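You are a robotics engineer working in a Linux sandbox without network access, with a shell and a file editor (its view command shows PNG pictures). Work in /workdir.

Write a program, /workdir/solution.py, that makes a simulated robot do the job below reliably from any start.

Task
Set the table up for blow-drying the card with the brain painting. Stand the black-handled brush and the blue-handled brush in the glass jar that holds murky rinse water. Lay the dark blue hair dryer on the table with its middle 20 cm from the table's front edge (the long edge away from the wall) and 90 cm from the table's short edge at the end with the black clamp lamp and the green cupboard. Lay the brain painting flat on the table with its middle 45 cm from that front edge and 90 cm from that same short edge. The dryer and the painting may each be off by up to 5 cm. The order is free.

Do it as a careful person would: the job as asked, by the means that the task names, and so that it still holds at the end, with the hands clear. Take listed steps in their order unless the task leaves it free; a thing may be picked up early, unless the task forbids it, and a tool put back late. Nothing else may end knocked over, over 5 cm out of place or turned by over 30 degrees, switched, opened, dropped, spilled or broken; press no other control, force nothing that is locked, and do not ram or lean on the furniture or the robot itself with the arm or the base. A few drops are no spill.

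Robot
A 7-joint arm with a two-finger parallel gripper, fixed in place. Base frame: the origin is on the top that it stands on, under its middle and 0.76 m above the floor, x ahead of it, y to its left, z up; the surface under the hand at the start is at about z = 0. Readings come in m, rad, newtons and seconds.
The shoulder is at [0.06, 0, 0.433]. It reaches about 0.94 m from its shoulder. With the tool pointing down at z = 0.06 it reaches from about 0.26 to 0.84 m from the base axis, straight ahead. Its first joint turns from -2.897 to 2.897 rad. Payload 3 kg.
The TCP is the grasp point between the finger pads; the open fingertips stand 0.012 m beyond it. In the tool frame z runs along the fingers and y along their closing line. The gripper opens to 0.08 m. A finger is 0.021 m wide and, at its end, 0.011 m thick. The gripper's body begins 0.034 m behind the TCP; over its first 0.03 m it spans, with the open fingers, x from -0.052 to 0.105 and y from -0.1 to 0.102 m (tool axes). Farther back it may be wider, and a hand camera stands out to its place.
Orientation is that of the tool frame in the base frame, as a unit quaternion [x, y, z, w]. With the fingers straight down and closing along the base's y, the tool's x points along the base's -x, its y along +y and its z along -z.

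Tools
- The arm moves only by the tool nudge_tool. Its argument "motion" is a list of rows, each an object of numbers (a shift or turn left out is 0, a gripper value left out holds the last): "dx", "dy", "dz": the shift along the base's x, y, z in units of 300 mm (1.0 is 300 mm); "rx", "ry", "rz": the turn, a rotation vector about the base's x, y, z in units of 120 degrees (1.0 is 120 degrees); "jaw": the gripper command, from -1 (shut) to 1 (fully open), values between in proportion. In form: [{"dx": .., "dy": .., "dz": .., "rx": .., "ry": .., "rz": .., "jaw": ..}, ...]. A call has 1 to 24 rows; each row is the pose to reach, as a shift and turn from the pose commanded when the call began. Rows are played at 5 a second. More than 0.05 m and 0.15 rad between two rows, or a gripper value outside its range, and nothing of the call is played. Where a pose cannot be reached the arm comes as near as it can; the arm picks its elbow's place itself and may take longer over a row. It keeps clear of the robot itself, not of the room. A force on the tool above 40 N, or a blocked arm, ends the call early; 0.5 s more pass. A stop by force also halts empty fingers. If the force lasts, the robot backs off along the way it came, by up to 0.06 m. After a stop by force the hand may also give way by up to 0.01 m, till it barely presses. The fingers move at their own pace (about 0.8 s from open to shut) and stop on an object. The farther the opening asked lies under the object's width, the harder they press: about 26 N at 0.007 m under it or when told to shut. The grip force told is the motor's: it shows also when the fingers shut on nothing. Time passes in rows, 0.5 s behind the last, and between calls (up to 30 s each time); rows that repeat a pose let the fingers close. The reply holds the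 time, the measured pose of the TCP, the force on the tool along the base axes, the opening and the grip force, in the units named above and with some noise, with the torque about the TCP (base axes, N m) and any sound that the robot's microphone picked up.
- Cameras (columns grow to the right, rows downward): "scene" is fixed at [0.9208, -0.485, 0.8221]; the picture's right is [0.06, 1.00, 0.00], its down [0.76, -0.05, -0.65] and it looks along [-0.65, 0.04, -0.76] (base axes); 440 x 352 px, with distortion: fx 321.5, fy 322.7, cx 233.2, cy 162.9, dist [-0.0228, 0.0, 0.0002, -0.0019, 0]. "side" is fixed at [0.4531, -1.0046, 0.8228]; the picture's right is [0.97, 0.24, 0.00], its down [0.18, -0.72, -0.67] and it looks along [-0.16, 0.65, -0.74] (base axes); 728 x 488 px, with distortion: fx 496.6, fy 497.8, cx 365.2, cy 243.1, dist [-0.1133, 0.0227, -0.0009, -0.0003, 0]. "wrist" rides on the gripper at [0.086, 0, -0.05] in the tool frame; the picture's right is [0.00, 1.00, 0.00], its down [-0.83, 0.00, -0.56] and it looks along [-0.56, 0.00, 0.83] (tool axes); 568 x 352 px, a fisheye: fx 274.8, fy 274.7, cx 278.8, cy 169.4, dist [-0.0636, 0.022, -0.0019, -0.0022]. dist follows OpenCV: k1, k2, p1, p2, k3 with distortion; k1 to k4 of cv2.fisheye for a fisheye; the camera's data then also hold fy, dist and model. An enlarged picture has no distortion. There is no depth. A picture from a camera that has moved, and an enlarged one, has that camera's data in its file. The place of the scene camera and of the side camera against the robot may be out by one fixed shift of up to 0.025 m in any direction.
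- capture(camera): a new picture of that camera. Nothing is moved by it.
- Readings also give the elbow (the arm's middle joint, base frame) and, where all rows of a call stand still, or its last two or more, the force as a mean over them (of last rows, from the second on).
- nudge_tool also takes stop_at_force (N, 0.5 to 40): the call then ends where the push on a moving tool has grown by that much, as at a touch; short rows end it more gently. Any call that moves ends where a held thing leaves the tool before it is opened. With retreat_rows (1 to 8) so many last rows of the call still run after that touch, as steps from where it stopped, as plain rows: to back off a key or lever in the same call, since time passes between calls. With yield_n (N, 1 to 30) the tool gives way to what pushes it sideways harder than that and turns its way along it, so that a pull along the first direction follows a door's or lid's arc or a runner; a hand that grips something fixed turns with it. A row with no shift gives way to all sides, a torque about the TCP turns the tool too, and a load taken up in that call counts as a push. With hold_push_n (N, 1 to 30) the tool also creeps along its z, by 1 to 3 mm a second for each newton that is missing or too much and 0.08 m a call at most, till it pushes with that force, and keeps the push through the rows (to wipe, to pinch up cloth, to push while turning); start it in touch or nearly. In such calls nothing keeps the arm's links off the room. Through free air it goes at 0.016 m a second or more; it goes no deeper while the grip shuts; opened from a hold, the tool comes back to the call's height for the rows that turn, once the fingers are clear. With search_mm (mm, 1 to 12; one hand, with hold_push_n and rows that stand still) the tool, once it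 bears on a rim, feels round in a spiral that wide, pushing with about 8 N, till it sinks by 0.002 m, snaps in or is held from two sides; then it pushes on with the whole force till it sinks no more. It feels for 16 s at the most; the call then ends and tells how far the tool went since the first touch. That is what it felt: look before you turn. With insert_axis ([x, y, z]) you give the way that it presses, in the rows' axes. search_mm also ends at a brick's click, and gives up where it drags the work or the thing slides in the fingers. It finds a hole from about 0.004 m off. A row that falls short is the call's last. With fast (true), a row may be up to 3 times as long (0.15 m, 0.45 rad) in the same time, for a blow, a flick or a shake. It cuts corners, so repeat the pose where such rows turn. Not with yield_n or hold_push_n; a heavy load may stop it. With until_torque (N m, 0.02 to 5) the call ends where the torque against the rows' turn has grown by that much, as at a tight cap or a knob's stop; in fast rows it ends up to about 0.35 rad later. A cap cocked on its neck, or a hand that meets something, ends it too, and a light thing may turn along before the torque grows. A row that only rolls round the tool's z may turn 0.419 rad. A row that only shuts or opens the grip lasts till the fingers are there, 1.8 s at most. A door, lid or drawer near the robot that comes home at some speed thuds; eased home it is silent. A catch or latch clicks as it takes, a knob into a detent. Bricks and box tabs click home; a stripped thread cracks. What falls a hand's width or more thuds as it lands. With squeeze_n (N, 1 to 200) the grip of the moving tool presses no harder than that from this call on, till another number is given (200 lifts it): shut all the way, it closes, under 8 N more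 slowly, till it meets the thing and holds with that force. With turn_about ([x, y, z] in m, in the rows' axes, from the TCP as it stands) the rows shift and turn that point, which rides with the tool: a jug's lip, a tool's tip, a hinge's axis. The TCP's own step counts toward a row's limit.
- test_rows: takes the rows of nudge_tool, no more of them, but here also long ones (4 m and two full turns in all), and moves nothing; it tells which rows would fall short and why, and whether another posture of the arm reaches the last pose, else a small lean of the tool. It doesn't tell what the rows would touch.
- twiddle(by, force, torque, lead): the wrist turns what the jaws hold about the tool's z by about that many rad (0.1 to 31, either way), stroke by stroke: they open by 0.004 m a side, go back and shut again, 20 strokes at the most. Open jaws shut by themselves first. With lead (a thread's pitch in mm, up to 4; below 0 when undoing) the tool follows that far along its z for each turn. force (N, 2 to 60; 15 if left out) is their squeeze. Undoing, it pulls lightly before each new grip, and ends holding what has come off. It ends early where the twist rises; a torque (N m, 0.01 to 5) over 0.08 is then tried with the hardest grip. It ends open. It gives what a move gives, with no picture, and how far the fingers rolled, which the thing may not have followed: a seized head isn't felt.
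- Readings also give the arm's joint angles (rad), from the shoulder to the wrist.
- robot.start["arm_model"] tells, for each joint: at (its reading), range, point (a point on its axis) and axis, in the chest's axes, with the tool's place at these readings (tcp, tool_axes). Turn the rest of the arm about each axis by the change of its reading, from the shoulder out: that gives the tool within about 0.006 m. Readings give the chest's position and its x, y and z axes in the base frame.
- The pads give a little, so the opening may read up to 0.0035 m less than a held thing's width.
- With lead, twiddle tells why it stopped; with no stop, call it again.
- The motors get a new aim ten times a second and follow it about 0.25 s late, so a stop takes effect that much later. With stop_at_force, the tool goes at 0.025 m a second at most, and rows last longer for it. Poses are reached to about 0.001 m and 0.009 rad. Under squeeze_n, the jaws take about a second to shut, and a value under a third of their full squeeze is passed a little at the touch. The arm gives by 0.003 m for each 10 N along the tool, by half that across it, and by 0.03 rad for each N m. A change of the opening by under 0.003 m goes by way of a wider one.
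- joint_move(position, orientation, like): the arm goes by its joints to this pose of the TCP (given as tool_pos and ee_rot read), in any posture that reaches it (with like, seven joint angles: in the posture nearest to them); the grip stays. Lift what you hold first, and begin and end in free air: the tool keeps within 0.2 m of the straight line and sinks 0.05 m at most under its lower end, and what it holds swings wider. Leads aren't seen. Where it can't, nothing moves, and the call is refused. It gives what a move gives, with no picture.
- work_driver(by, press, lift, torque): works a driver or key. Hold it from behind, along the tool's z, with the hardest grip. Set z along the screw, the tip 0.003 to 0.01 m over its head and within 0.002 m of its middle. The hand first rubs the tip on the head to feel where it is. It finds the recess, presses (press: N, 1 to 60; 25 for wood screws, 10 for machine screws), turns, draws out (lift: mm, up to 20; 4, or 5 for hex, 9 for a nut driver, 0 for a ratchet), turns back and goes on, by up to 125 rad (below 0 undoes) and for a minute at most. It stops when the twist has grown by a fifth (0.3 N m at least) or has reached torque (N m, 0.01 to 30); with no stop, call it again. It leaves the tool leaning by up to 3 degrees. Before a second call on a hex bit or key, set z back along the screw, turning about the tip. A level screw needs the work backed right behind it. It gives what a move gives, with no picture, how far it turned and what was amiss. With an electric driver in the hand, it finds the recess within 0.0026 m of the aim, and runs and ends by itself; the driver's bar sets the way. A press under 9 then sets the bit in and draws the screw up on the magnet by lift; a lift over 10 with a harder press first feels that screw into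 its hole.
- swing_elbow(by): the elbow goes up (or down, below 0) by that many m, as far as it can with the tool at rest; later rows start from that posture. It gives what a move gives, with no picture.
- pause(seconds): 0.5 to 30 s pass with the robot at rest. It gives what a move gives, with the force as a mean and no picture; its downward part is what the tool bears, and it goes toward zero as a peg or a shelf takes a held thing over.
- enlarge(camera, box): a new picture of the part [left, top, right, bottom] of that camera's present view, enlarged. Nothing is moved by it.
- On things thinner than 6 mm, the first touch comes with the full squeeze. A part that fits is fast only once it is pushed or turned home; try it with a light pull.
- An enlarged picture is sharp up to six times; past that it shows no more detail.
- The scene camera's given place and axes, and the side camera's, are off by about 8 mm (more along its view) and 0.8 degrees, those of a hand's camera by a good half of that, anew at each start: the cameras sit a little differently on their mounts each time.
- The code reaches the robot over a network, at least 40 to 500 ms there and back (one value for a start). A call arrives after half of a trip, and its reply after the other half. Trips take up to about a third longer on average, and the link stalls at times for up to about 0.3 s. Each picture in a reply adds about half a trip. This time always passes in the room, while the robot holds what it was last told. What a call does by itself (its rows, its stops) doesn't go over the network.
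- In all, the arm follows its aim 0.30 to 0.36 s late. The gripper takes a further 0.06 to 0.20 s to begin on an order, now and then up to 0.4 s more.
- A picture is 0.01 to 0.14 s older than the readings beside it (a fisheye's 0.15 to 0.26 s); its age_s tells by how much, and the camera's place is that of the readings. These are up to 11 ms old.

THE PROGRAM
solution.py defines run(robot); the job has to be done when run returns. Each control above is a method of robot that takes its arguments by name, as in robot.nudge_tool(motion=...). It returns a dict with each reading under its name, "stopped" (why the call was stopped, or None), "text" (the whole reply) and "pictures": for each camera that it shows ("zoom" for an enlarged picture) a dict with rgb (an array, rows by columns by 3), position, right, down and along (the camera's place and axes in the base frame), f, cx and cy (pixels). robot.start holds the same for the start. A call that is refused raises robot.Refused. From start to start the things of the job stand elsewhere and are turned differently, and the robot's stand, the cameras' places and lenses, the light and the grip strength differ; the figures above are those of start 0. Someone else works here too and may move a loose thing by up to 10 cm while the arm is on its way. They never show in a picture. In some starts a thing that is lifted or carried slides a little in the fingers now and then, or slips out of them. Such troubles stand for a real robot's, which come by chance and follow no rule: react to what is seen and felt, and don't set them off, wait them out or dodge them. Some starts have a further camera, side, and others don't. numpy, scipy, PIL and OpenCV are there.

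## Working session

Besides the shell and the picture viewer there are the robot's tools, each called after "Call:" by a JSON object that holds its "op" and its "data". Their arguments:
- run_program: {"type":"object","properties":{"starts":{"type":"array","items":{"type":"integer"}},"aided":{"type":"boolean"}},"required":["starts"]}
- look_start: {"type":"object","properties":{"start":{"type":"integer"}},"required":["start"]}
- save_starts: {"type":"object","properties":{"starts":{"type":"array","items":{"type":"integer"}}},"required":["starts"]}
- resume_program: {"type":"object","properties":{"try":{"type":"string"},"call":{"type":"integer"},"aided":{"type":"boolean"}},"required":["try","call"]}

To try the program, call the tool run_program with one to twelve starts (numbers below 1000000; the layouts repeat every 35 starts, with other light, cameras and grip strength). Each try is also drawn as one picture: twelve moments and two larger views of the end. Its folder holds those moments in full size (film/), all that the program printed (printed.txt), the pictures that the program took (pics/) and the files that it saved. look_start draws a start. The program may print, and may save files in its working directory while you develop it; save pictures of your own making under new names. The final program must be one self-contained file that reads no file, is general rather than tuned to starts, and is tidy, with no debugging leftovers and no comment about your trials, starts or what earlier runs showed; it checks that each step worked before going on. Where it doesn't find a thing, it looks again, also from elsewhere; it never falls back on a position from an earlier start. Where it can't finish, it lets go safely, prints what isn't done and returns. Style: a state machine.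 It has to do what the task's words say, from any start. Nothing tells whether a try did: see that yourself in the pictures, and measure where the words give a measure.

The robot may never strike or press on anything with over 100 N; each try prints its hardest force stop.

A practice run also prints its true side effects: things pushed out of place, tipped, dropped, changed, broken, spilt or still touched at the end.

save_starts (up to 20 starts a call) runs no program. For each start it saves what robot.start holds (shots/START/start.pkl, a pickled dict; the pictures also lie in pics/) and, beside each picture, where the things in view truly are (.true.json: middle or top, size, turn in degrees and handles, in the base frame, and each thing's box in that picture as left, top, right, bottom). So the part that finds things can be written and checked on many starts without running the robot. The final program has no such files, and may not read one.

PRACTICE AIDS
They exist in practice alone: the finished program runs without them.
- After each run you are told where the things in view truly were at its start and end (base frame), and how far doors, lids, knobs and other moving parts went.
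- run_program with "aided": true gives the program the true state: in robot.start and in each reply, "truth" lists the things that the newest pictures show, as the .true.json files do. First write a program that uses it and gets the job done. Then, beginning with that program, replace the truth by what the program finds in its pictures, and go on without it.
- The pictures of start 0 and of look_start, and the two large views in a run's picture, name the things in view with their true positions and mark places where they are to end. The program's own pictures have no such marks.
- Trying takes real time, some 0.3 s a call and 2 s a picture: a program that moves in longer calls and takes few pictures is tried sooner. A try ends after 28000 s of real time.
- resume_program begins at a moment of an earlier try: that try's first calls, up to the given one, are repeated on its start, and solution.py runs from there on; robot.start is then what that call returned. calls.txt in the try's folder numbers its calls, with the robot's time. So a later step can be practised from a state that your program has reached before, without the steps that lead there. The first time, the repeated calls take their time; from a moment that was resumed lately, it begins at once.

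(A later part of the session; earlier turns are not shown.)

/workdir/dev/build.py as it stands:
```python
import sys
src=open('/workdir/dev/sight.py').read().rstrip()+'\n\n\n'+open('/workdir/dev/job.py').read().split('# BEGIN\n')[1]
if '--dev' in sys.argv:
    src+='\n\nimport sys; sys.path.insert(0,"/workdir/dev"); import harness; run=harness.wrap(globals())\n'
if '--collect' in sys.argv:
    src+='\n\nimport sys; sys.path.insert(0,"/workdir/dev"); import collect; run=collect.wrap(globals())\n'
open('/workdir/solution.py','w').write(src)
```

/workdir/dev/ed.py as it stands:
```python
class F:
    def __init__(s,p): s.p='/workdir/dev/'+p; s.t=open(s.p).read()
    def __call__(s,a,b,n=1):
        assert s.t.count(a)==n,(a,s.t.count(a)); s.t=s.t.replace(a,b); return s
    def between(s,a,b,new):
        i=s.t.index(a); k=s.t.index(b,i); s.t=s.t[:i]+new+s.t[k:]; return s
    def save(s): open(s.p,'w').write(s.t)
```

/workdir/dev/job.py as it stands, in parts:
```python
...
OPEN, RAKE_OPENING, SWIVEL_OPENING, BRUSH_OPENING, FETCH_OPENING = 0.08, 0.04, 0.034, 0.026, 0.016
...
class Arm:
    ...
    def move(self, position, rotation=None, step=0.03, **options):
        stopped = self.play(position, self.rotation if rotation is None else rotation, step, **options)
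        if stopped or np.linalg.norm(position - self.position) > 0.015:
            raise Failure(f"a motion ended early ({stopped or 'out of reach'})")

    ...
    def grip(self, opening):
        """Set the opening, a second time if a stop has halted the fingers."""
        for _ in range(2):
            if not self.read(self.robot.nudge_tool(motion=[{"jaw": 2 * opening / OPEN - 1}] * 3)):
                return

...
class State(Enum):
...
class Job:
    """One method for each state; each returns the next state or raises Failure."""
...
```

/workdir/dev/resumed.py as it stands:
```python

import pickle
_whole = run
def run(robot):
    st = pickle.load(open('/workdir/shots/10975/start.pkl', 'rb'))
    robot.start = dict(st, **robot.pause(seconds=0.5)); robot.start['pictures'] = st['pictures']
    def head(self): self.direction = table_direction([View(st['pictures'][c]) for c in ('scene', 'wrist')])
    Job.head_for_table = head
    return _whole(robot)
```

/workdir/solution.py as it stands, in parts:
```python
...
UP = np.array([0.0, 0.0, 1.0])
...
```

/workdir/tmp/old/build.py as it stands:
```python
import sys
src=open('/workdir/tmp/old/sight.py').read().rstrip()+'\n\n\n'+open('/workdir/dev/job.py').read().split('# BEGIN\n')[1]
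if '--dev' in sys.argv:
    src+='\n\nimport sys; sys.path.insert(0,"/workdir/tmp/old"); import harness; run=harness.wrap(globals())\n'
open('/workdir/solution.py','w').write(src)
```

```bash
cd /workdir; ls tmp/job_v*.py | tr '\n' ' '; for f in $(ls -tr tmp/job_v*.py); do echo "== $f"; awk '/def fetch_brush/{p=1} p&&/touch_down|arm.feel/{q=1} q{print; n++} n>=7{exit}' $f | md5sum | cut -c1-6; done 2>/dev/null | paste - - | tr '\n' ';'; echo; for f in $(ls -tr tmp/job_v*.py | head -1) $(ls -tr tmp/job_v*.py | sed -n 5p); do echo "== $f"; grep -n -A18 "def fetch_brush" $f; done
```

```text
tmp/job_v10.py tmp/job_v10b.py tmp/job_v10c.py tmp/job_v11.py tmp/job_v12.py tmp/job_v13.py tmp/job_v14.py tmp/job_v14a.py tmp/job_v15.py tmp/job_v16.py tmp/job_v3.py tmp/job_v4.py tmp/job_v5.py tmp/job_v7.py tmp/job_v8.py tmp/job_v9.py tmp/job_v9b.py == tmp/job_v3.py	d41d8c;== tmp/job_v4.py	9aa805;== tmp/job_v5.py	249bbf;== tmp/job_v7.py	09ea54;== tmp/job_v8.py	09ea54;== tmp/job_v9.py	09ea54;== tmp/job_v9b.py	09ea54;== tmp/job_v10.py	09ea54;== tmp/job_v10b.py	09ea54;== tmp/job_v10c.py	b501aa;== tmp/job_v11.py	3c94d6;== tmp/job_v12.py	3c94d6;== tmp/job_v13.py	3c94d6;== tmp/job_v14a.py	cc6646;== tmp/job_v14.py	8e0b4e;== tmp/job_v15.py	8e0b4e;== tmp/job_v16.py	8e0b4e;
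== tmp/job_v3.py
== tmp/job_v8.py
783:    def fetch_brush(self):
784-        """Draw a brush along the table, out from under the cord or into reach; a grip that leans far only cages it."""
785-        arm, path, seen = self.arm, self.path, self.scene.lying[self.brush]
786-        if not self.hover(seen, partial(find_brush, brush=self.brush)):
787-            return State.CHOOSE
788-        _, _, _, roll, along = path.choice
789-        arm.move(path.positions[1], path.rotations[1])
790-        for opening in FETCH_OPENINGS:
791-            arm.grip(opening)
792-            arm.touch_down(pinching(seen.place + along * heading(seen.yaw), arm.rotation, opening))
793-            arm.move(arm.position + 0.001 * UP)
794-        if abs(roll) < PINCH_ROLL:
795-            arm.grip(0.003)
796-            arm.move(arm.position + 0.003 * UP)
797-        arm.move(arm.position + path.positions[4] - path.positions[2], step=0.008)
798-        arm.grip(FETCH_OPENINGS[1])
799-        arm.move(path.positions[5], step=0.015)
800-        arm.grip(OPEN)
801-        self.survey()
```

```bash
cd /workdir/dev; python3 - <<'E'
from ed import F
s=F('job.py')
s("""        arm.move(arm.position + 0.002 * UP)
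        if opening != RAKE_OPENING:
            arm.grip(0.003)
            arm.move(arm.position + 0.002 * UP)
""","""        if pinches:
            arm.grip(0.0)
        arm.move(arm.position + (0.003 if pinches else 0.002) * UP)
""")
s("""        opening, = path.choice
""","""        opening, = path.choice
        pinches = opening != RAKE_OPENING
""")
s.save()
E
cd ..; head -2 runs/084_start10975/calls.txt; wc -l runs/084_start10975/calls.txt; awk '$2>516 && $2<528' runs/084_start10975/calls.txt
cat >> dev/resumed.py <<'E'
_choose = Job.choose
def choose(self):
    s = _choose(self)
    return s if s in (State.FETCH_BRUSH, State.SURVEY) else State.FINISH
Job.choose = choose
E
python3 dev/build.py --dev; cat dev/resumed.py >> solution.py
```

```text
1 4.5 s nudge_tool
2 9.3 s nudge_tool
676 runs/084_start10975/calls.txt
307 518.2 s nudge_tool
308 519.8 s nudge_tool
309 522.1 s nudge_tool
310 524.2 s joint_move
311 525.3 s pause
312 525.5 s capture
313 525.6 s enlarge
```

```bash
cd /workdir && md5sum solution.py tmp/sol_v16.py && wc -l solution.py dev/job.py dev/sight.py && cat dev/build.py && cat dev/resumed.py && cat dev/lg.sh && ls runs | tail -5
```

```text
3059884429bf31bcc42d4121047fcc79  solution.py
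421d81bbe94ce6106e2c009f9b8203e6  tmp/sol_v16.py
  1675 solution.py
  1135 dev/job.py
   523 dev/sight.py
  3333 total
import sys
src=open('/workdir/dev/sight.py').read().rstrip()+'\n\n\n'+open('/workdir/dev/job.py').read().split('# BEGIN\n')[1]
if '--dev' in sys.argv:
    src+='\n\nimport sys; sys.path.insert(0,"/workdir/dev"); import harness; run=harness.wrap(globals())\n'
if '--collect' in sys.argv:
    src+='\n\nimport sys; sys.path.insert(0,"/workdir/dev"); import collect; run=collect.wrap(globals())\n'
open('/workdir/solution.py','w').write(src)

import pickle
_whole = run
def run(robot):
    st = pickle.load(open('/workdir/shots/10975/start.pkl', 'rb'))
    robot.start = dict(st, **robot.pause(seconds=0.5)); robot.start['pictures'] = st['pictures']
    def head(self): self.direction = table_direction([View(st['pictures'][c]) for c in ('scene', 'wrist')])
    Job.head_for_table = head
    return _whole(robot)
_choose = Job.choose
def choose(self):
    s = _choose(self)
    return s if s in (State.FETCH_BRUSH, State.SURVEY) else State.FINISH
Job.choose = choose
#!/bin/bash
# lg.sh run from to : compact log
awk -v a=${2:-0} -v b=${3:-9999} '{n=substr($0,2,3)+0; if(n>=a&&n<=b) print}' /workdir/runs/$1/log.txt | grep -v "CHOOSE\|grip 1.00\|grip -0.35\|find_edge" | sed -e 's/ [0-9.]*s$//' -e 's/the force on the tool //' -e 's/-handled brush//' -e 's/  */ /g' -e 's/find_//' -e 's/score //' | cut -c1-170
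082_start6543
082_start7651
082_start8759
082_start9867
084_start10975
```

```bash
cd /workdir && diff tmp/job_v16.py dev/job.py; diff tmp/sight_v16.py dev/sight.py
```

```text
7c7
< OPEN, RAKE_OPENING, BRUSH_OPENING, FETCH_OPENING = 0.08, 0.04, 0.026, 0.016
---
> OPEN, RAKE_OPENING, SWIVEL_OPENING, BRUSH_OPENING, FETCH_OPENING = 0.08, 0.04, 0.034, 0.026, 0.016
493c493
<     def brush_grasp(self, brush, with_dryer=True):
---
>     def brush_grasp(self, brush):
504,505c504
<         obstacles = self.scene.obstacles(with_dryer)
<         return self.best_path(choices, costs, positions, [rotations] * 5, BRUSH_OPENING, obstacles)
---
>         return self.best_path(choices, costs, positions, [rotations] * 5, BRUSH_OPENING, self.scene.obstacles())
507c506
<     def brush_draws(self, brush, ways):
---
>     def brush_draws(self, brush, seen, ways):
509c508
<         scene, seen = self.scene, self.scene.lying[brush]
---
>         scene = self.scene
528a528,536
>         return self.pinch_path(brush, (0.04, 0.03, *np.arange(0.0, brush.butt + 0.015, -0.016)), 0.0, FETCH_OPENING)
> 
>     def brush_swivel(self, brush):
>         """Fetch the brush by one end, with the hand askew to it; the brush turns as the fingers close."""
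>         paths = (self.pinch_path(brush, [station], skew, SWIVEL_OPENING)
>                  for skew in np.radians([-20, 20, -40, 40]) for station in (0.04, brush.butt + 0.018))
>         return next(filter(None, paths), None)
> 
>     def pinch_path(self, brush, stations, skew, opening):
530c538,540
<         draw_costs, draws = self.brush_draws(brush, CIRCLE[::2])
---
>         yaw = seen.yaw + skew
>         turned = replace(seen, place=seen.place + stations[0] * (heading(seen.yaw) - heading(yaw)), yaw=yaw)
>         draw_costs, draws = self.brush_draws(brush, turned, CIRCLE[::2])
533,536c543,546
<         draw, flip, tilt, along = combinations(range(len(draws)), (0, 1), np.radians([0, -10, 10, -20, 20, -35, 35]),
<                                                (0.04, 0.03, *np.arange(0.0, brush.butt + 0.015, -0.016)))
<         rotations = tool(seen.yaw, tilt, flip)
<         grasps = pinching(seen.place + along[:, None] * heading(seen.yaw), rotations, FETCH_OPENING)
---
>         draw, flip, tilt, along = combinations(
>             range(len(draws)), (0, 1), np.radians([0, -10, 10, -20, 20, -28, 28, -35, 35]), stations)
>         rotations = tool(yaw, tilt, flip)
>         grasps = pinching(seen.place + along[:, None] * heading(seen.yaw), rotations, opening)
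540c550
<                                FETCH_OPENING)
---
>                                opening)
545c555
<         draw_costs, draws = self.brush_draws(brush, np.radians([70, 90, 110, -70, -90, -110]))
---
>         draw_costs, draws = self.brush_draws(brush, seen, np.radians([70, 90, 110, -70, -90, -110]))
556a567,574
>     def hindered_paths(self, brushes):
>         """The paths to the brushes that there would be without the dryer."""
>         free = Planner(self.kinematics, self.arm, copy(self.scene))
>         free.scene.dryer = None
>         paths = (free.brush_grasp(brush) or free.brush_fetch(brush) or free.brush_rake(brush)
>                  or free.brush_swivel(brush) for brush in brushes)
>         return list(filter(None, paths))
> 
601c619
<         """Ways to carry the dryer to its goal, or else aside from the grasps it hinders: costs, and poses along each.
---
>         """Ways to carry the dryer to its goal, or else aside from the paths it hinders: costs, and poses along each.
630,631c648,650
<         for grasp in hindered:
<             free &= hand_gap(grasp.positions[-1], grasp.rotations[-1], hand_boxes(OPEN), bodies[:, -1]) > 0.04
---
>         for path in hindered:
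>             for position, rotation in zip(path.positions[2:], path.rotations[2:]):
>                 free &= hand_gap(position, rotation, hand_boxes(OPEN), bodies[:, -1]) > 0.04
889c908,909
<                                      (planner.brush_rake, State.FETCH_BRUSH, lying)):
---
>                                      (planner.brush_rake, State.FETCH_BRUSH, lying),
>                                      (planner.brush_swivel, State.FETCH_BRUSH, lying)):
896c916
<         hindered = list(filter(None, (planner.brush_grasp(brush, with_dryer=False) for brush in lying)))
---
>         hindered = planner.hindered_paths(lying)
913a934
>         pinches = opening != RAKE_OPENING
917,920c938,940
<         arm.move(arm.position + 0.002 * UP)
<         if opening == FETCH_OPENING:
<             arm.grip(0.003)
<             arm.move(arm.position + 0.002 * UP)
---
>         if pinches:
>             arm.grip(0.0)
>         arm.move(arm.position + (0.003 if pinches else 0.002) * UP)
7a8
> from copy import copy
```

Call:
{"op": "resume_program", "data": {"try": "runs/084_start10975", "call": 309, "aided": true}}

```text
start 10975: the program ran to its end; ended at 707 s after 126 calls; force stops 0; side effects: none; picture: runs/085_start10975/film.png
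truly, at the start (base frame, m): flat brush middle [0.423, -0.42, 0.004], turned -84.0 degrees; rinse water jar middle [0.098, -0.428, 0.053], turned -110.0 degrees; round brush middle [0.326, -0.712, 0.004], turned -122.0 degrees; hair dryer middle [0.569, -0.768, 0.046], turned 43.0 degrees; work table front strip top [0.265, -0.654, 0.0], turned -45.0 degrees; brain painting middle [0.553, -0.32, 0.001]; paint-stained table middle top [0.439, -0.368, 0.0], turned -45.0 degrees; black lamp head middle [0.442, -0.039, 0.422], turned to -0.0 degrees (shut -25.0, open 40.0); white lamp head middle [0.846, -0.311, 0.442], turned to -0.0 degrees (shut -25.0, open 40.0); bottle cap middle [0.728, -0.014, 0.099], turned -30.0 degrees; bottle cap middle [0.781, -0.067, 0.099], turned -44.0 degrees; bottle cap middle [0.675, 0.039, 0.099], turned -30.0 degrees; black paint bottle middle [0.728, -0.014, 0.052], turned -30.0 degrees; red oxide paint bottle middle [0.781, -0.067, 0.052], turned -44.0 degrees; teal paint bottle middle [0.675, 0.039, 0.052], turned -30.0 degrees; speckled paint box lid middle [0.636, -0.083, 0.009], turned to 180.0 degrees (shut 0.0, open 180.0)
truly, at the end (base frame, m): flat brush middle [0.089, -0.415, 0.086], turned -61.0 degrees; rinse water jar middle [0.098, -0.428, 0.053], turned -110.0 degrees; round brush middle [0.385, -0.694, 0.004], turned -109.0 degrees; hair dryer middle [0.319, -0.425, 0.046], turned 43.0 degrees; work table front strip top [0.265, -0.654, 0.0], turned -45.0 degrees; brain painting middle [0.553, -0.32, 0.001]; paint-stained table middle top [0.439, -0.368, 0.0], turned -45.0 degrees; cool shot button middle [0.333, -0.395, 0.031], slid to -0.0 (shut 0.0, open 0.004); dryer speed switch middle [0.367, -0.398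, 0.045], slid to -0.0 (shut 0.0, open 0.016); dryer filter lid middle [0.352, -0.297, 0.047], turned to -0.0 degrees (shut 0.0, open 110.0); dryer heat switch middle [0.384, -0.409, 0.041], slid to 0.016 (shut 0.0, open 0.016)
truly, parts that move: black lamp head turns from -25 (shut) to 40 (open) degrees: -0 at the start, -0 to -0 on the way, -0 at the end; white lamp head turns from -25 (shut) to 40 (open) degrees: -0 at the start, -0 to -0 on the way, -0 at the end; speckled paint box lid turns from 0 (shut) to 180 (open) degrees: 180 at the start, 180 to 180 on the way, 180 at the end; dryer filter lid turns from 0 (shut) to 110 (open) degrees: -0 at the start, -0 to -0 on the way, -0 at the end; dryer speed switch slides from 0 (shut) to 16 (open) mm: -0 at the start, -0 to -0 on the way, -0 at the end; dryer heat switch slides from 0 (shut) to 16 (open) mm: 16 at the start, 16 to 16 on the way, 16 at the end; cool shot button slides from 0 (shut) to 4 (open) mm: -0 at the start, -0 to -0 on the way, -0 at the end
Not done: the blue-handled brush does not stand in the jar; the hair dryer is not at its place; the brain painting is not at its place
```

```bash
cd /workdir && ls runs/085_start10975; cat runs/085_start10975/printed.txt | head -20; dev/lg.sh 085_start10975 0 999 | head -150; cat dev/z7.py
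```

```text
calls.txt
film
film.png
log.txt
pics
printed.txt
rec.pkl
solution.py
Not done: the blue-handled brush does not stand in the jar; the hair dryer is not at its place; the brain painting is not at its place
[ 0 523] FIND_TABLE 
[ 26 556] table err [2. 1.] yaw 0.04
[ 26 556] SURVEY 
[ 55 591] dryer 10 0.62 err [2 3 1]
[ 55 591] card 10 0.68 err [-3 -1]
[ 55 591] jar 10 0.82 err [-1 -2]
[ 59 597] dryer 2 0.74 err [ 0 -1 -1]
[ 71 613] jar 3 0.68 err [ 0 -2]
[ 71 613] standing blue- 3 -0.00 NONE 
[ 71 613] standing black 3 0.90 err [-2 4 4]
[ 71 613] brush blue- 5 0.74 err [ 0 1 -1]
[ 71 613] FETCH_BRUSH blue [0.034]
[ 75 631] brush blue- 1 0.76 err [ 1 1 -1]
[ 77 635] grip -0.15 -> 0.0337
[ 79 644] stop: row 15: changed by as much as [0.4276, -0.7112, 0.0156] [-0.2, -0.1, 1.1]
[ 80 646] grip -1.00 -> 0.0030
[ 83 653] grip -0.15 -> 0.0345
[109 683] dryer 10 0.62 err [2 3 0]
[109 683] card 10 0.68 err [-3 -1]
[109 683] jar 10 0.82 err [ 0 -1]
[113 690] dryer 2 0.74 err [ 0 0 -1]
[125 707] jar 3 0.69 err [ 0 -2]
[125 707] standing black 3 0.93 err [-2 5 5]
[125 707] brush blue- 5 0.77 err [ 0 3 -1]
[125 707] PRINT Not done: the blue does not stand in the jar; the hair dryer is not at its place; the brain painting is not at its place
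[125 707] END real
import pickle,numpy as np
from job import *
np.set_printoptions(precision=4,suppress=True,linewidth=200)
d=pickle.load(open('../runs/084_start10975/rec.pkl','rb'))
b=BRUSHES[0]
for i in list(range(193,209))+list(range(236,246)):
    c=d['calls'][i]; r=c.get('rep')
    if not r or 'ee_rot' not in r: continue
    t={x['name']:x for x in r.get('truth') or []}.get('round brush')
    R=Rotation.from_quat(r['ee_rot']).as_matrix(); p=np.array(r['tool_pos'])
    s=''
    if t:
        y=np.radians(t['yaw']); butt=np.array(t['centre'])-b.length/2*heading(y)
        s='brush %s %.0f butt in tool %s dir %s'%(np.array(t['centre']),t['yaw'],(butt-p)@R,heading(y)@R)
    print(i+1,c['name'][:5],p,'tilt %.0f'%np.degrees(np.arccos(-R[2,2])),r['opening'],r.get('grasp_force'),s)
print({k:v for k,v in t.items() if k!='box'})
```

```bash
cd /workdir && sed -n 485,580p dev/job.py && sed -n 860,1010p dev/job.py
```

```text
        positions = spot - distance * sight - rotations @ CAMERA
        return self.best_path(choices, 4 * np.abs(off), [positions], [rotations], OPEN, self.scene.obstacles(), 0.04)

    def snagging(self, positions, rotations, opening):
        """A cost that grows with how much of the dryer's cord lies under the fingers or next to them."""
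        gaps = hand_gap(positions[:, None], rotations[:, None], finger_boxes(opening), self.scene.snags[:, None])
        return 2 * np.sqrt(ramp(gaps, 0.006, 0.0).sum(1))

    def brush_grasp(self, brush):
        """A pen grip near the butt, so that the bristles can reach the bottom of the jar."""
        seen = self.scene.lying[brush]
        flip, tilt, skew, reach = choices = combinations(
            (0, 1), np.radians([10, 18, 0]), np.radians([0, -15, 15]), (0.036, 0.045, 0.056, 0.07))
        rotations = tool(seen.yaw + skew, tilt, flip)
        spots = seen.place + (brush.butt + reach)[:, None] * heading(seen.yaw)
        grasps = pinching(spots, rotations, BRUSH_OPENING)
        costs = (6 * np.abs(tilt - np.radians(8)) + 4 * np.abs(skew) + 40 * np.abs(reach - 0.25 * brush.length)
                 + self.snagging(grasps, rotations, BRUSH_OPENING))
        positions = [looking_over(grasps, rotations), *(grasps + rise * UP for rise in (0.13, 0.08, 0.04, 0.0))]
        return self.best_path(choices, costs, positions, [rotations] * 5, BRUSH_OPENING, self.scene.obstacles())

    def brush_draws(self, brush, seen, ways):
        """The best shifts of a lying brush to where it can be grasped, clear of the cord, and their costs."""
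        scene = self.scene
        way, distance = combinations(ways, (0.05, 0.09, 0.13, 0.17))
        shifts = distance[:, None] * heading(seen.yaw + way)
        swept = placed(brush_shape(brush, 0.01), seen.place + np.linspace(0, shifts, 6, axis=1), about_z(seen.yaw))
        room = gap(swept, np.vstack([scene.obstacles(), scene.flat_spheres(but=brush)]))
        slack = gap(swept, scene.cord)
        across = scene.table.local(swept[..., :3])[..., 1]
        from_edge = across.min(2)
        free = ((room[:, 1:].min(1) > np.minimum(0.0, room[:, 0])) & (slack[:, -1] > 0.01)
                & (from_edge[:, -1] > np.minimum(0.03, from_edge[:, 0] - 0.005)) & (across[:, -1].max(1) < 0.55))
        grips = seen.place + (brush.butt + 0.045) * heading(seen.yaw) + shifts
        free &= self.can_pinch(grips, tool(seen.yaw)) | self.can_pinch(grips, tool(seen.yaw, flip=1))
        reach = np.linalg.norm(swept[:, -1, 0, :3] - self.kinematics.pivots[0], axis=1)
        costs = (6 * distance + 30 * (reach - 0.84).clip(0) + ramp(slack[:, -1], 0.03, 0.01)
                 + 3 * ramp(slack[:, 1:], 0.005, 0.0).mean(1) * np.abs(np.sin(way)) + ramp(from_edge[:, -1], 0.03, 0.0))
        best = np.flatnonzero(free)[np.argsort(costs[free])[:10]]
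        return costs[best], shifts[best]

    def brush_fetch(self, brush):
        """Pinch the brush and draw it along the table: by the thick of its handle, unless the cord may lie on that."""
        return self.pinch_path(brush, (0.04, 0.03, *np.arange(0.0, brush.butt + 0.015, -0.016)), 0.0, FETCH_OPENING)

    def brush_swivel(self, brush):
        """Fetch the brush by one end, with the hand askew to it; the brush turns as the fingers close."""
        paths = (self.pinch_path(brush, [station], skew, SWIVEL_OPENING)
                 for skew in np.radians([-20, 20, -40, 40]) for station in (0.04, brush.butt + 0.018))
        return next(filter(None, paths), None)

    def pinch_path(self, brush, stations, skew, opening):
        seen = self.scene.lying[brush]
        yaw = seen.yaw + skew
        turned = replace(seen, place=seen.place + stations[0] * (heading(seen.yaw) - heading(yaw)), yaw=yaw)
        draw_costs, draws = self.brush_draws(brush, turned, CIRCLE[::2])
        if not len(draws):
            return None
        draw, flip, tilt, along = combinations(
            range(len(draws)), (0, 1), np.radians([0, -10, 10, -20, 20, -28, 28, -35, 35]), stations)
        rotations = tool(yaw, tilt, flip)
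        grasps = pinching(seen.place + along[:, None] * heading(seen.yaw), rotations, opening)
        costs = (draw_costs[draw.astype(int)] + 2 * np.abs(tilt) + 15 * np.abs(along)
                 + 1.5 * (along < FERRULE[0]) * self.scene.touches_cord(brush))
        return self.table_path(costs, looking_over(grasps, rotations), grasps, draws[draw.astype(int)], rotations,
                               opening)

    def brush_rake(self, brush):
        """Set the leaning fingertips down beyond a brush that lies across the edge of the reach, and draw it in."""
        seen = self.scene.lying[brush]
        draw_costs, draws = self.brush_draws(brush, seen, np.radians([70, 90, 110, -70, -90, -110]))
        if not len(draws):
            return None
        draw, flip, tilt = combinations(range(len(draws)), (0, 1), np.radians([10, 15, 20, 25, 30, 35]))
        shifts = draws[draw.astype(int)]
        beyond = seen.yaw - np.copysign(np.pi / 2, shifts @ heading(seen.yaw + np.pi / 2))
        rotations = tool(beyond, tilt, flip)
        middle = seen.place + (brush.butt + brush.tip) / 2 * heading(seen.yaw)
        starts = pinching(middle + 0.014 * heading(beyond), rotations, RAKE_OPENING)
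        costs = draw_costs[draw.astype(int)] + 3 * tilt + np.abs(unit(shifts) @ heading(seen.yaw))
        return self.table_path(costs, starts + 0.18 * UP, starts, shifts, rotations, RAKE_OPENING)

    def hindered_paths(self, brushes):
        """The paths to the brushes that there would be without the dryer."""
        free = Planner(self.kinematics, self.arm, copy(self.scene))
        free.scene.dryer = None
        paths = (free.brush_grasp(brush) or free.brush_fetch(brush) or free.brush_rake(brush)
                 or free.brush_swivel(brush) for brush in brushes)
        return list(filter(None, paths))

    def table_path(self, costs, lookouts, starts, shifts, rotations, opening):
        """From a lookout down to the table, along it and up."""
        track = np.linspace(starts, starts + shifts, 4)
        return self.best_path(np.full((1, len(costs)), opening), costs + self.snagging(starts, rotations, opening),
                              [lookouts, starts + 0.13 * UP, *track, track[-1] + 0.13 * UP], [rotations] * 7,
                              max(opening, BRUSH_OPENING), self.scene.obstacles())
                views.append(self.eyes.wrist())
        short = find_edge(views, (foot - 0.25 * along + 0.1 * across, front.yaw - np.pi / 2, 0.09, 0.3), np.zeros(1))
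        if not short:
            raise Failure("the table's short edge is not in sight")
        self.scene.table = Table(foot + (short.place @ along) * along, front.yaw)
        error = camera_error([self.eyes.overview()], self.scene.table.point([0.7, 0.25, 0]), views)
        if error is not None:
            self.eyes.scene_error = error
        return State.SURVEY

    def survey(self):
        """Look the table over and find everything anew; repeated surveys look from other places."""
        scene, wide, close = self.scene, [], []
        for spot in SURVEY_SPOTS[self.idle_surveys % 2]:
            if self.face(scene.table.point([*spot, 0])):
                wide.append(self.eyes.wrist())
                close.append(self.eyes.wrist(zoom=True))
        area = (scene.table.point([0.78, 0.35, 0]), scene.table.yaw, 0.52, 0.37)
        scene.dryer, scene.card, scene.jar = (find(wide + close, area) for find in (find_dryer, find_card, find_jar))
        if scene.dryer:
            scene.dryer = self.look_for(find_dryer, scene.dryer.place) or scene.dryer
        if scene.jar:
            self.inspect_jar()
        for view in close:
            view.hide_spheres(np.vstack([scene.dryer_spheres(), scene.standing_spheres()]))
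        cord = find_cord(close, area)
        found = {brush: self.find_lying(close, brush) for brush in BRUSHES if brush not in scene.standing}
        scene.lying = {brush: seen for brush, seen in found.items() if seen}
        scene.note_cord(cord)
        self.idle_surveys += 1
        return State.CHOOSE

    def choose(self):
        """The brushes come first, as the dryer might cover them; the card comes last, as the cord might drag it."""
        scene, planner = self.scene, self.planner
        self.choices += 1
        if not scene.remaining(TOLERANCE):
            return State.FINISH if self.idle_surveys else State.SURVEY
        if self.choices > MOST_CHOICES:
            return State.FINISH
        if not (scene.jar and scene.dryer) and self.idle_surveys < 2:
            return State.SURVEY
        lying = list(scene.lying) if scene.jar else []
        at_cord = [brush for brush in lying if scene.touches_cord(brush)]
        clear = [brush for brush in lying if brush not in at_cord]
        for plan, state, brushes in ((planner.brush_grasp, State.GRASP_BRUSH, clear),
                                     (planner.brush_fetch, State.FETCH_BRUSH, lying),
                                     (planner.brush_grasp, State.GRASP_BRUSH, at_cord),
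                                     (planner.brush_rake, State.FETCH_BRUSH, lying),
                                     (planner.brush_swivel, State.FETCH_BRUSH, lying)):
            for self.brush in brushes:
                self.path = plan(self.brush)
                if self.path:
                    return state
        if len(scene.lying) + len(scene.standing) < len(BRUSHES) and self.idle_surveys < 2:
            return State.SURVEY
        hindered = planner.hindered_paths(lying)
        if scene.dryer and (hindered or not scene.dryer_is_placed(TOLERANCE)):
            sprung_back = self.dryer_lays >= 2 and scene.dryer_is_placed(0.12) and not hindered
            self.path = planner.dryer_move(hindered, turning=not sprung_back)
            if self.path:
                return State.GRASP_DRYER
        if scene.card and not scene.card_is_placed(TOLERANCE):
            self.path = planner.card_slide()
            if self.path:
                return State.SLIDE_CARD
        return State.SURVEY if self.idle_surveys < MOST_IDLE_SURVEYS else State.FINISH

    def fetch_brush(self):
        """Draw a brush along the table, out from under the cord or into reach; the fingers pinch or rake it."""
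        arm, path, seen = self.arm, self.path, self.scene.lying[self.brush]
        if not self.hover(seen, partial(find_brush, brush=self.brush)):
            return State.CHOOSE
        opening, = path.choice
        pinches = opening != RAKE_OPENING
        arm.move(path.positions[1], path.rotations[1])
        arm.grip(opening)
        arm.touch_down(path.positions[2])
        if pinches:
            arm.grip(0.0)
        arm.move(arm.position + (0.003 if pinches else 0.002) * UP)
        arm.move(arm.position + path.positions[-2] - path.positions[2], step=0.008)
        arm.grip(opening)
        arm.move(path.positions[-1], step=0.015)
        arm.grip(OPEN)
        self.survey()
        if np.linalg.norm(self.scene.lying.get(self.brush, seen).place - seen.place) < 0.015:
            raise Failure(f"the {self.brush.name} has not come along")
        return State.CHOOSE

    def grasp_brush(self):
        arm, brush, path, seen = self.arm, self.brush, self.path, self.scene.lying[self.brush]
        if not self.hover(seen, partial(find_brush, brush=brush)):
            return State.CHOOSE
        arm.move(path.positions[1], path.rotations[1])
        arm.grip(BRUSH_OPENING)
        arm.touch_down(path.positions[-1])
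        arm.grip(0.0)
        if not 0.0015 < arm.opening < 0.009:
            raise Failure(f"the fingers have not closed on the {brush.name}")
        _, _, skew, reach = path.choice
        self.hold = Hold(brush, brush.length - reach, heading(seen.yaw + skew) @ arm.rotation)
        self.aims, self.brush_shown = 0, False
        del self.scene.lying[brush]
        arm.move(path.positions[1], step=0.02)
        return State.AIM_BRUSH

    def watch(self, spot):
        """The scene camera's view of a spot on the table and of the hand above it."""
        return self.eyes.scene(spot + self.arm.position[2] / 2 * UP, 0.2)

    def bring_brush_over(self, spot):
        """Carry the brush so high that it cannot catch the jar, and lower it over a spot."""
        arm, hold = self.arm, self.hold
        if gap(placed(hold.sweep(), arm.position, arm.rotation), self.scene.jar_spheres()) < 0.02:
            self.rise(JAR_HEIGHT + hold.ahead + 0.06)
        self.dip = self.planner.insertion(hold, spot, self.eyes.overview().place)
        self.travel(self.dip)
        arm.move(self.dip.positions[1], self.dip.rotations[1], step=0.015)
        if arm.opening < 0.0015:
            raise Failure(f"the {self.brush.name} has slipped out")
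        return self.watch(spot)

    def moved_jar(self, view):
        """Where a view shows the jar, if that is not its known place."""
        known = self.scene.jar.place
        seen = find_jar([view], (known, 0.0, 0.16, 0.16), doubt=0.35)
        return seen if seen and np.linalg.norm(seen.place - known) > 0.008 else None

    def hold_in(self, view):
        """The hold that a view shows, which is the known one unless the brush has slid; None if it is not made out.

        The slack grows with each aim, so that the noise of a poor view does not keep the hand aiming.
        """
        arm, hold = self.arm, self.hold
        view.hide_spheres(COLUMN)
        axes = np.array([hold.direction, np.cross([0.0, 1.0, 0.0], hold.direction)])
        found = find_held(view, arm.position + arm.rotation @ PINCH, axes @ arm.rotation.T, hold.brush, hold.ahead)
        if not found:
            return None
        swing, ahead = found
        slack = 0.05 + 0.02 * self.aims
        slid = abs(swing) > slack or abs(ahead - hold.ahead) > 0.018
        return Hold(hold.brush, ahead, heading(swing)[:2] @ axes) if slid else hold

    def aim_brush(self):
        """Hold the brush over the jar; aim anew if the jar has been moved or the brush has slid in the fingers."""
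        scene, planned = self.scene, self.hold
        self.aims += 1
        if self.aims > MOST_AIMS:
            raise Failure(f"the {self.brush.name} cannot be lined up with the jar")
```

```bash
cd /workdir/dev && sed -i 's/084_start10975/085_start10975/; s/list(range(193,209))+list(range(236,246))/range(70,90)/' z7.py && python3 z7.py; sed -n 1,5p ../runs/085_start10975/calls.txt | cut -c1-200; sed -n 383,395p ../runs/085_start10975/calls.txt | cut -c1-200; ls ../runs/085_start10975/pics | head -80 | tr '\n' ' '
```

```text
72 joint [ 0.2274 -0.6657  0.2801] tilt 20 0.08 0.2 brush [ 0.383 -0.769  0.004] -128 butt in tool [-0.2261 -0.1466  0.2191] dir [ 0.9124 -0.2369  0.3339]
73 joint [ 0.4126 -0.7528  0.1449] tilt 28 0.08 0.0 brush [ 0.383 -0.769  0.004] -128 butt in tool [-0.1142 -0.0047  0.0988] dir [0.833  0.3322 0.4425]
74 pause [ 0.4128 -0.753   0.1456] tilt 28 0.08 0.0 brush [ 0.383 -0.769  0.004] -128 butt in tool [-0.1148 -0.0044  0.0993] dir [0.8322 0.3341 0.4425]
76 nudge [ 0.4254 -0.7109  0.1447] tilt 28 0.08 0.0 brush [ 0.383 -0.769  0.004] -128 butt in tool [-0.0752 -0.0071  0.1194] dir [0.8351 0.3247 0.444 ]
77 nudge [ 0.4253 -0.7109  0.1446] tilt 28 0.0337 0.0 brush [ 0.383 -0.769  0.004] -128 butt in tool [-0.0752 -0.0072  0.1193] dir [0.8351 0.3247 0.444 ]
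78 nudge [ 0.4282 -0.7105  0.0274] tilt 28 0.0337 0.0 brush [ 0.383 -0.769  0.004] -128 butt in tool [-0.0192 -0.0038  0.0163] dir [0.8351 0.3247 0.444 ]
79 nudge [ 0.4276 -0.7112  0.0156] tilt 28 0.0337 0.0 brush [ 0.383 -0.769  0.004] -128 butt in tool [-0.0145 -0.0041  0.0054] dir [0.8351 0.3247 0.444 ]
80 nudge [ 0.428  -0.7114  0.0171] tilt 28 0.003 31.9 brush [ 0.403 -0.782  0.004] -109 butt in tool [-0.0142  0.0006  0.0073] dir [ 0.8836 -0.0005  0.4683]
81 nudge [ 0.428  -0.7117  0.0189] tilt 28 0.003 31.9 brush [ 0.403 -0.782  0.006] -109 butt in tool [-0.0143  0.0007  0.007 ] dir [ 0.8841 -0.0009  0.4673]
82 nudge [ 0.41   -0.6233  0.0183] tilt 28 0.003 31.3 brush [ 0.385 -0.694  0.006] -109 butt in tool [-0.0137  0.0005  0.0067] dir [ 0.8841 -0.0009  0.4673]
83 nudge [ 0.41   -0.6233  0.0183] tilt 28 0.0345 0.2 brush [ 0.385 -0.694  0.004] -109 butt in tool [-0.0147  0.0005  0.0084] dir [ 0.8841 -0.0009  0.4673]
84 nudge [ 0.409  -0.6219  0.1458] tilt 28 0.0345 0.1 brush [ 0.385 -0.694  0.004] -109 butt in tool [-0.0737 -0.0014  0.1214] dir [0.8829 0.001  0.4696]
85 nudge [ 0.409  -0.6219  0.1458] tilt 28 0.0795 0.1 brush [ 0.385 -0.694  0.004] -109 butt in tool [-0.0737 -0.0014  0.1214] dir [0.8829 0.001  0.4696]
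86 joint [ 0.1417 -0.4334  0.2842] tilt 30 0.0795 0.1 brush [ 0.385 -0.694  0.004] -109 butt in tool [-0.326  -0.2444  0.1363] dir [ 0.4838 -0.8288  0.2811]
87 pause [ 0.142  -0.4336  0.284 ] tilt 30 0.0795 0.1 brush [ 0.385 -0.694  0.004] -109 butt in tool [-0.3262 -0.2441  0.135 ] dir [ 0.4822 -0.8302  0.2797]
90 joint [ 0.2766 -0.6105  0.2837] tilt 30 0.0795 0.1 brush [ 0.385 -0.694  0.004] -109 butt in tool [-0.1657 -0.132   0.2276] dir [0.8668 0.069  0.4939]
{'name': 'round brush', 'centre': [0.385, -0.694, 0.004], 'size': [0.168, 0.008, 0.008], 'yaw': -109.0, 'tilt': 144, 'foot_top_z': [-0.001, 0.009]}
1 4.5 s nudge_tool
2 9.3 s nudge_tool
3 11.4 s joint_move
4 12.5 s pause
5 12.6 s capture
383 630.3 s joint_move
384 631.4 s pause
385 631.5 s capture
386 633.3 s nudge_tool
387 635.1 s nudge_tool
388 641.0 s nudge_tool
389 644.5 s nudge_tool
390 646.3 s nudge_tool
391 647.7 s nudge_tool
392 651.2 s nudge_tool
393 653.0 s nudge_tool
394 656.0 s nudge_tool
395 657.8 s nudge_tool
360_wrist.json 360_wrist.png 364_wrist.json 364_wrist.png 368_wrist.json 368_wrist.png 371_wrist.json 371_wrist.png 374_wrist.json 374_wrist.png 379_wrist.json 379_wrist.png 383_wrist.json 383_wrist.png 387_wrist.json 387_wrist.png 388_zoom.json 388_zoom.png 391_wrist.json 391_wrist.png 392_zoom.json 392_zoom.png 401_wrist.json 401_wrist.png 402_zoom.json 402_zoom.png 406_wrist.json 406_wrist.png 407_zoom.json 407_zoom.png 412_wrist.json 412_wrist.png 413_zoom.json 413_zoom.png 416_wrist.json 416_wrist.png 417_zoom.json 417_zoom.png 420_zoom.json 420_zoom.png 424_zoom.json 424_zoom.png 430_zoom.json 430_zoom.png 434_wrist.json 434_wrist.png 448_wrist.json 448_wrist.png 449_zoom.json 449_zoom.png 452_wrist.json 452_wrist.png 453_zoom.json 453_zoom.png 457_wrist.json 457_wrist.png 458_zoom.json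 458_zoom.png 462_wrist.json 462_wrist.png 463_zoom.json 463_zoom.png 469_wrist.json 469_wrist.png 470_zoom.json 470_zoom.png 473_wrist.json 473_wrist.png 474_zoom.json 474_zoom.png 477_zoom.json 477_zoom.png 481_zoom.json 481_zoom.png 486_zoom.json 486_zoom.png 
```

```bash
cd /workdir && python3 dev/build.py && cp solution.py tmp/sol_v17.py && cp dev/job.py tmp/job_v17.py && cp dev/sight.py tmp/sight_v17.py && md5sum solution.py && awk 'length>120' solution.py | wc -l && python3 -m pyflakes solution.py 2>&1 | head; grep -n "harness\|pickle\|open(\|truth\|/workdir" solution.py; python3 -c "
used=set(range(0,102))|set(range(200,260))|set(range(315,327))|set(range(346,412))|set(range(420,586))|{700,705,714,723,730,731,1003}
for l in (2,3,5,18,20,25,9,13,16,21,26,31): print(l,[s for s in range(586,900) if s%35==l and s not in used][:4])
"
```

```text
6bcd88749206e52564ea379b2859213e  solution.py
0
python3.13: No module named pyflakes
2 [597, 632, 667, 702]
3 [598, 633, 668, 703]
5 [600, 635, 670, 740]
18 [613, 648, 683, 718]
20 [615, 650, 685, 720]
25 [620, 655, 690, 725]
9 [604, 639, 674, 709]
13 [608, 643, 678, 713]
16 [611, 646, 681, 716]
21 [616, 651, 686, 721]
26 [586, 621, 656, 691]
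31 [591, 626, 661, 696]
```

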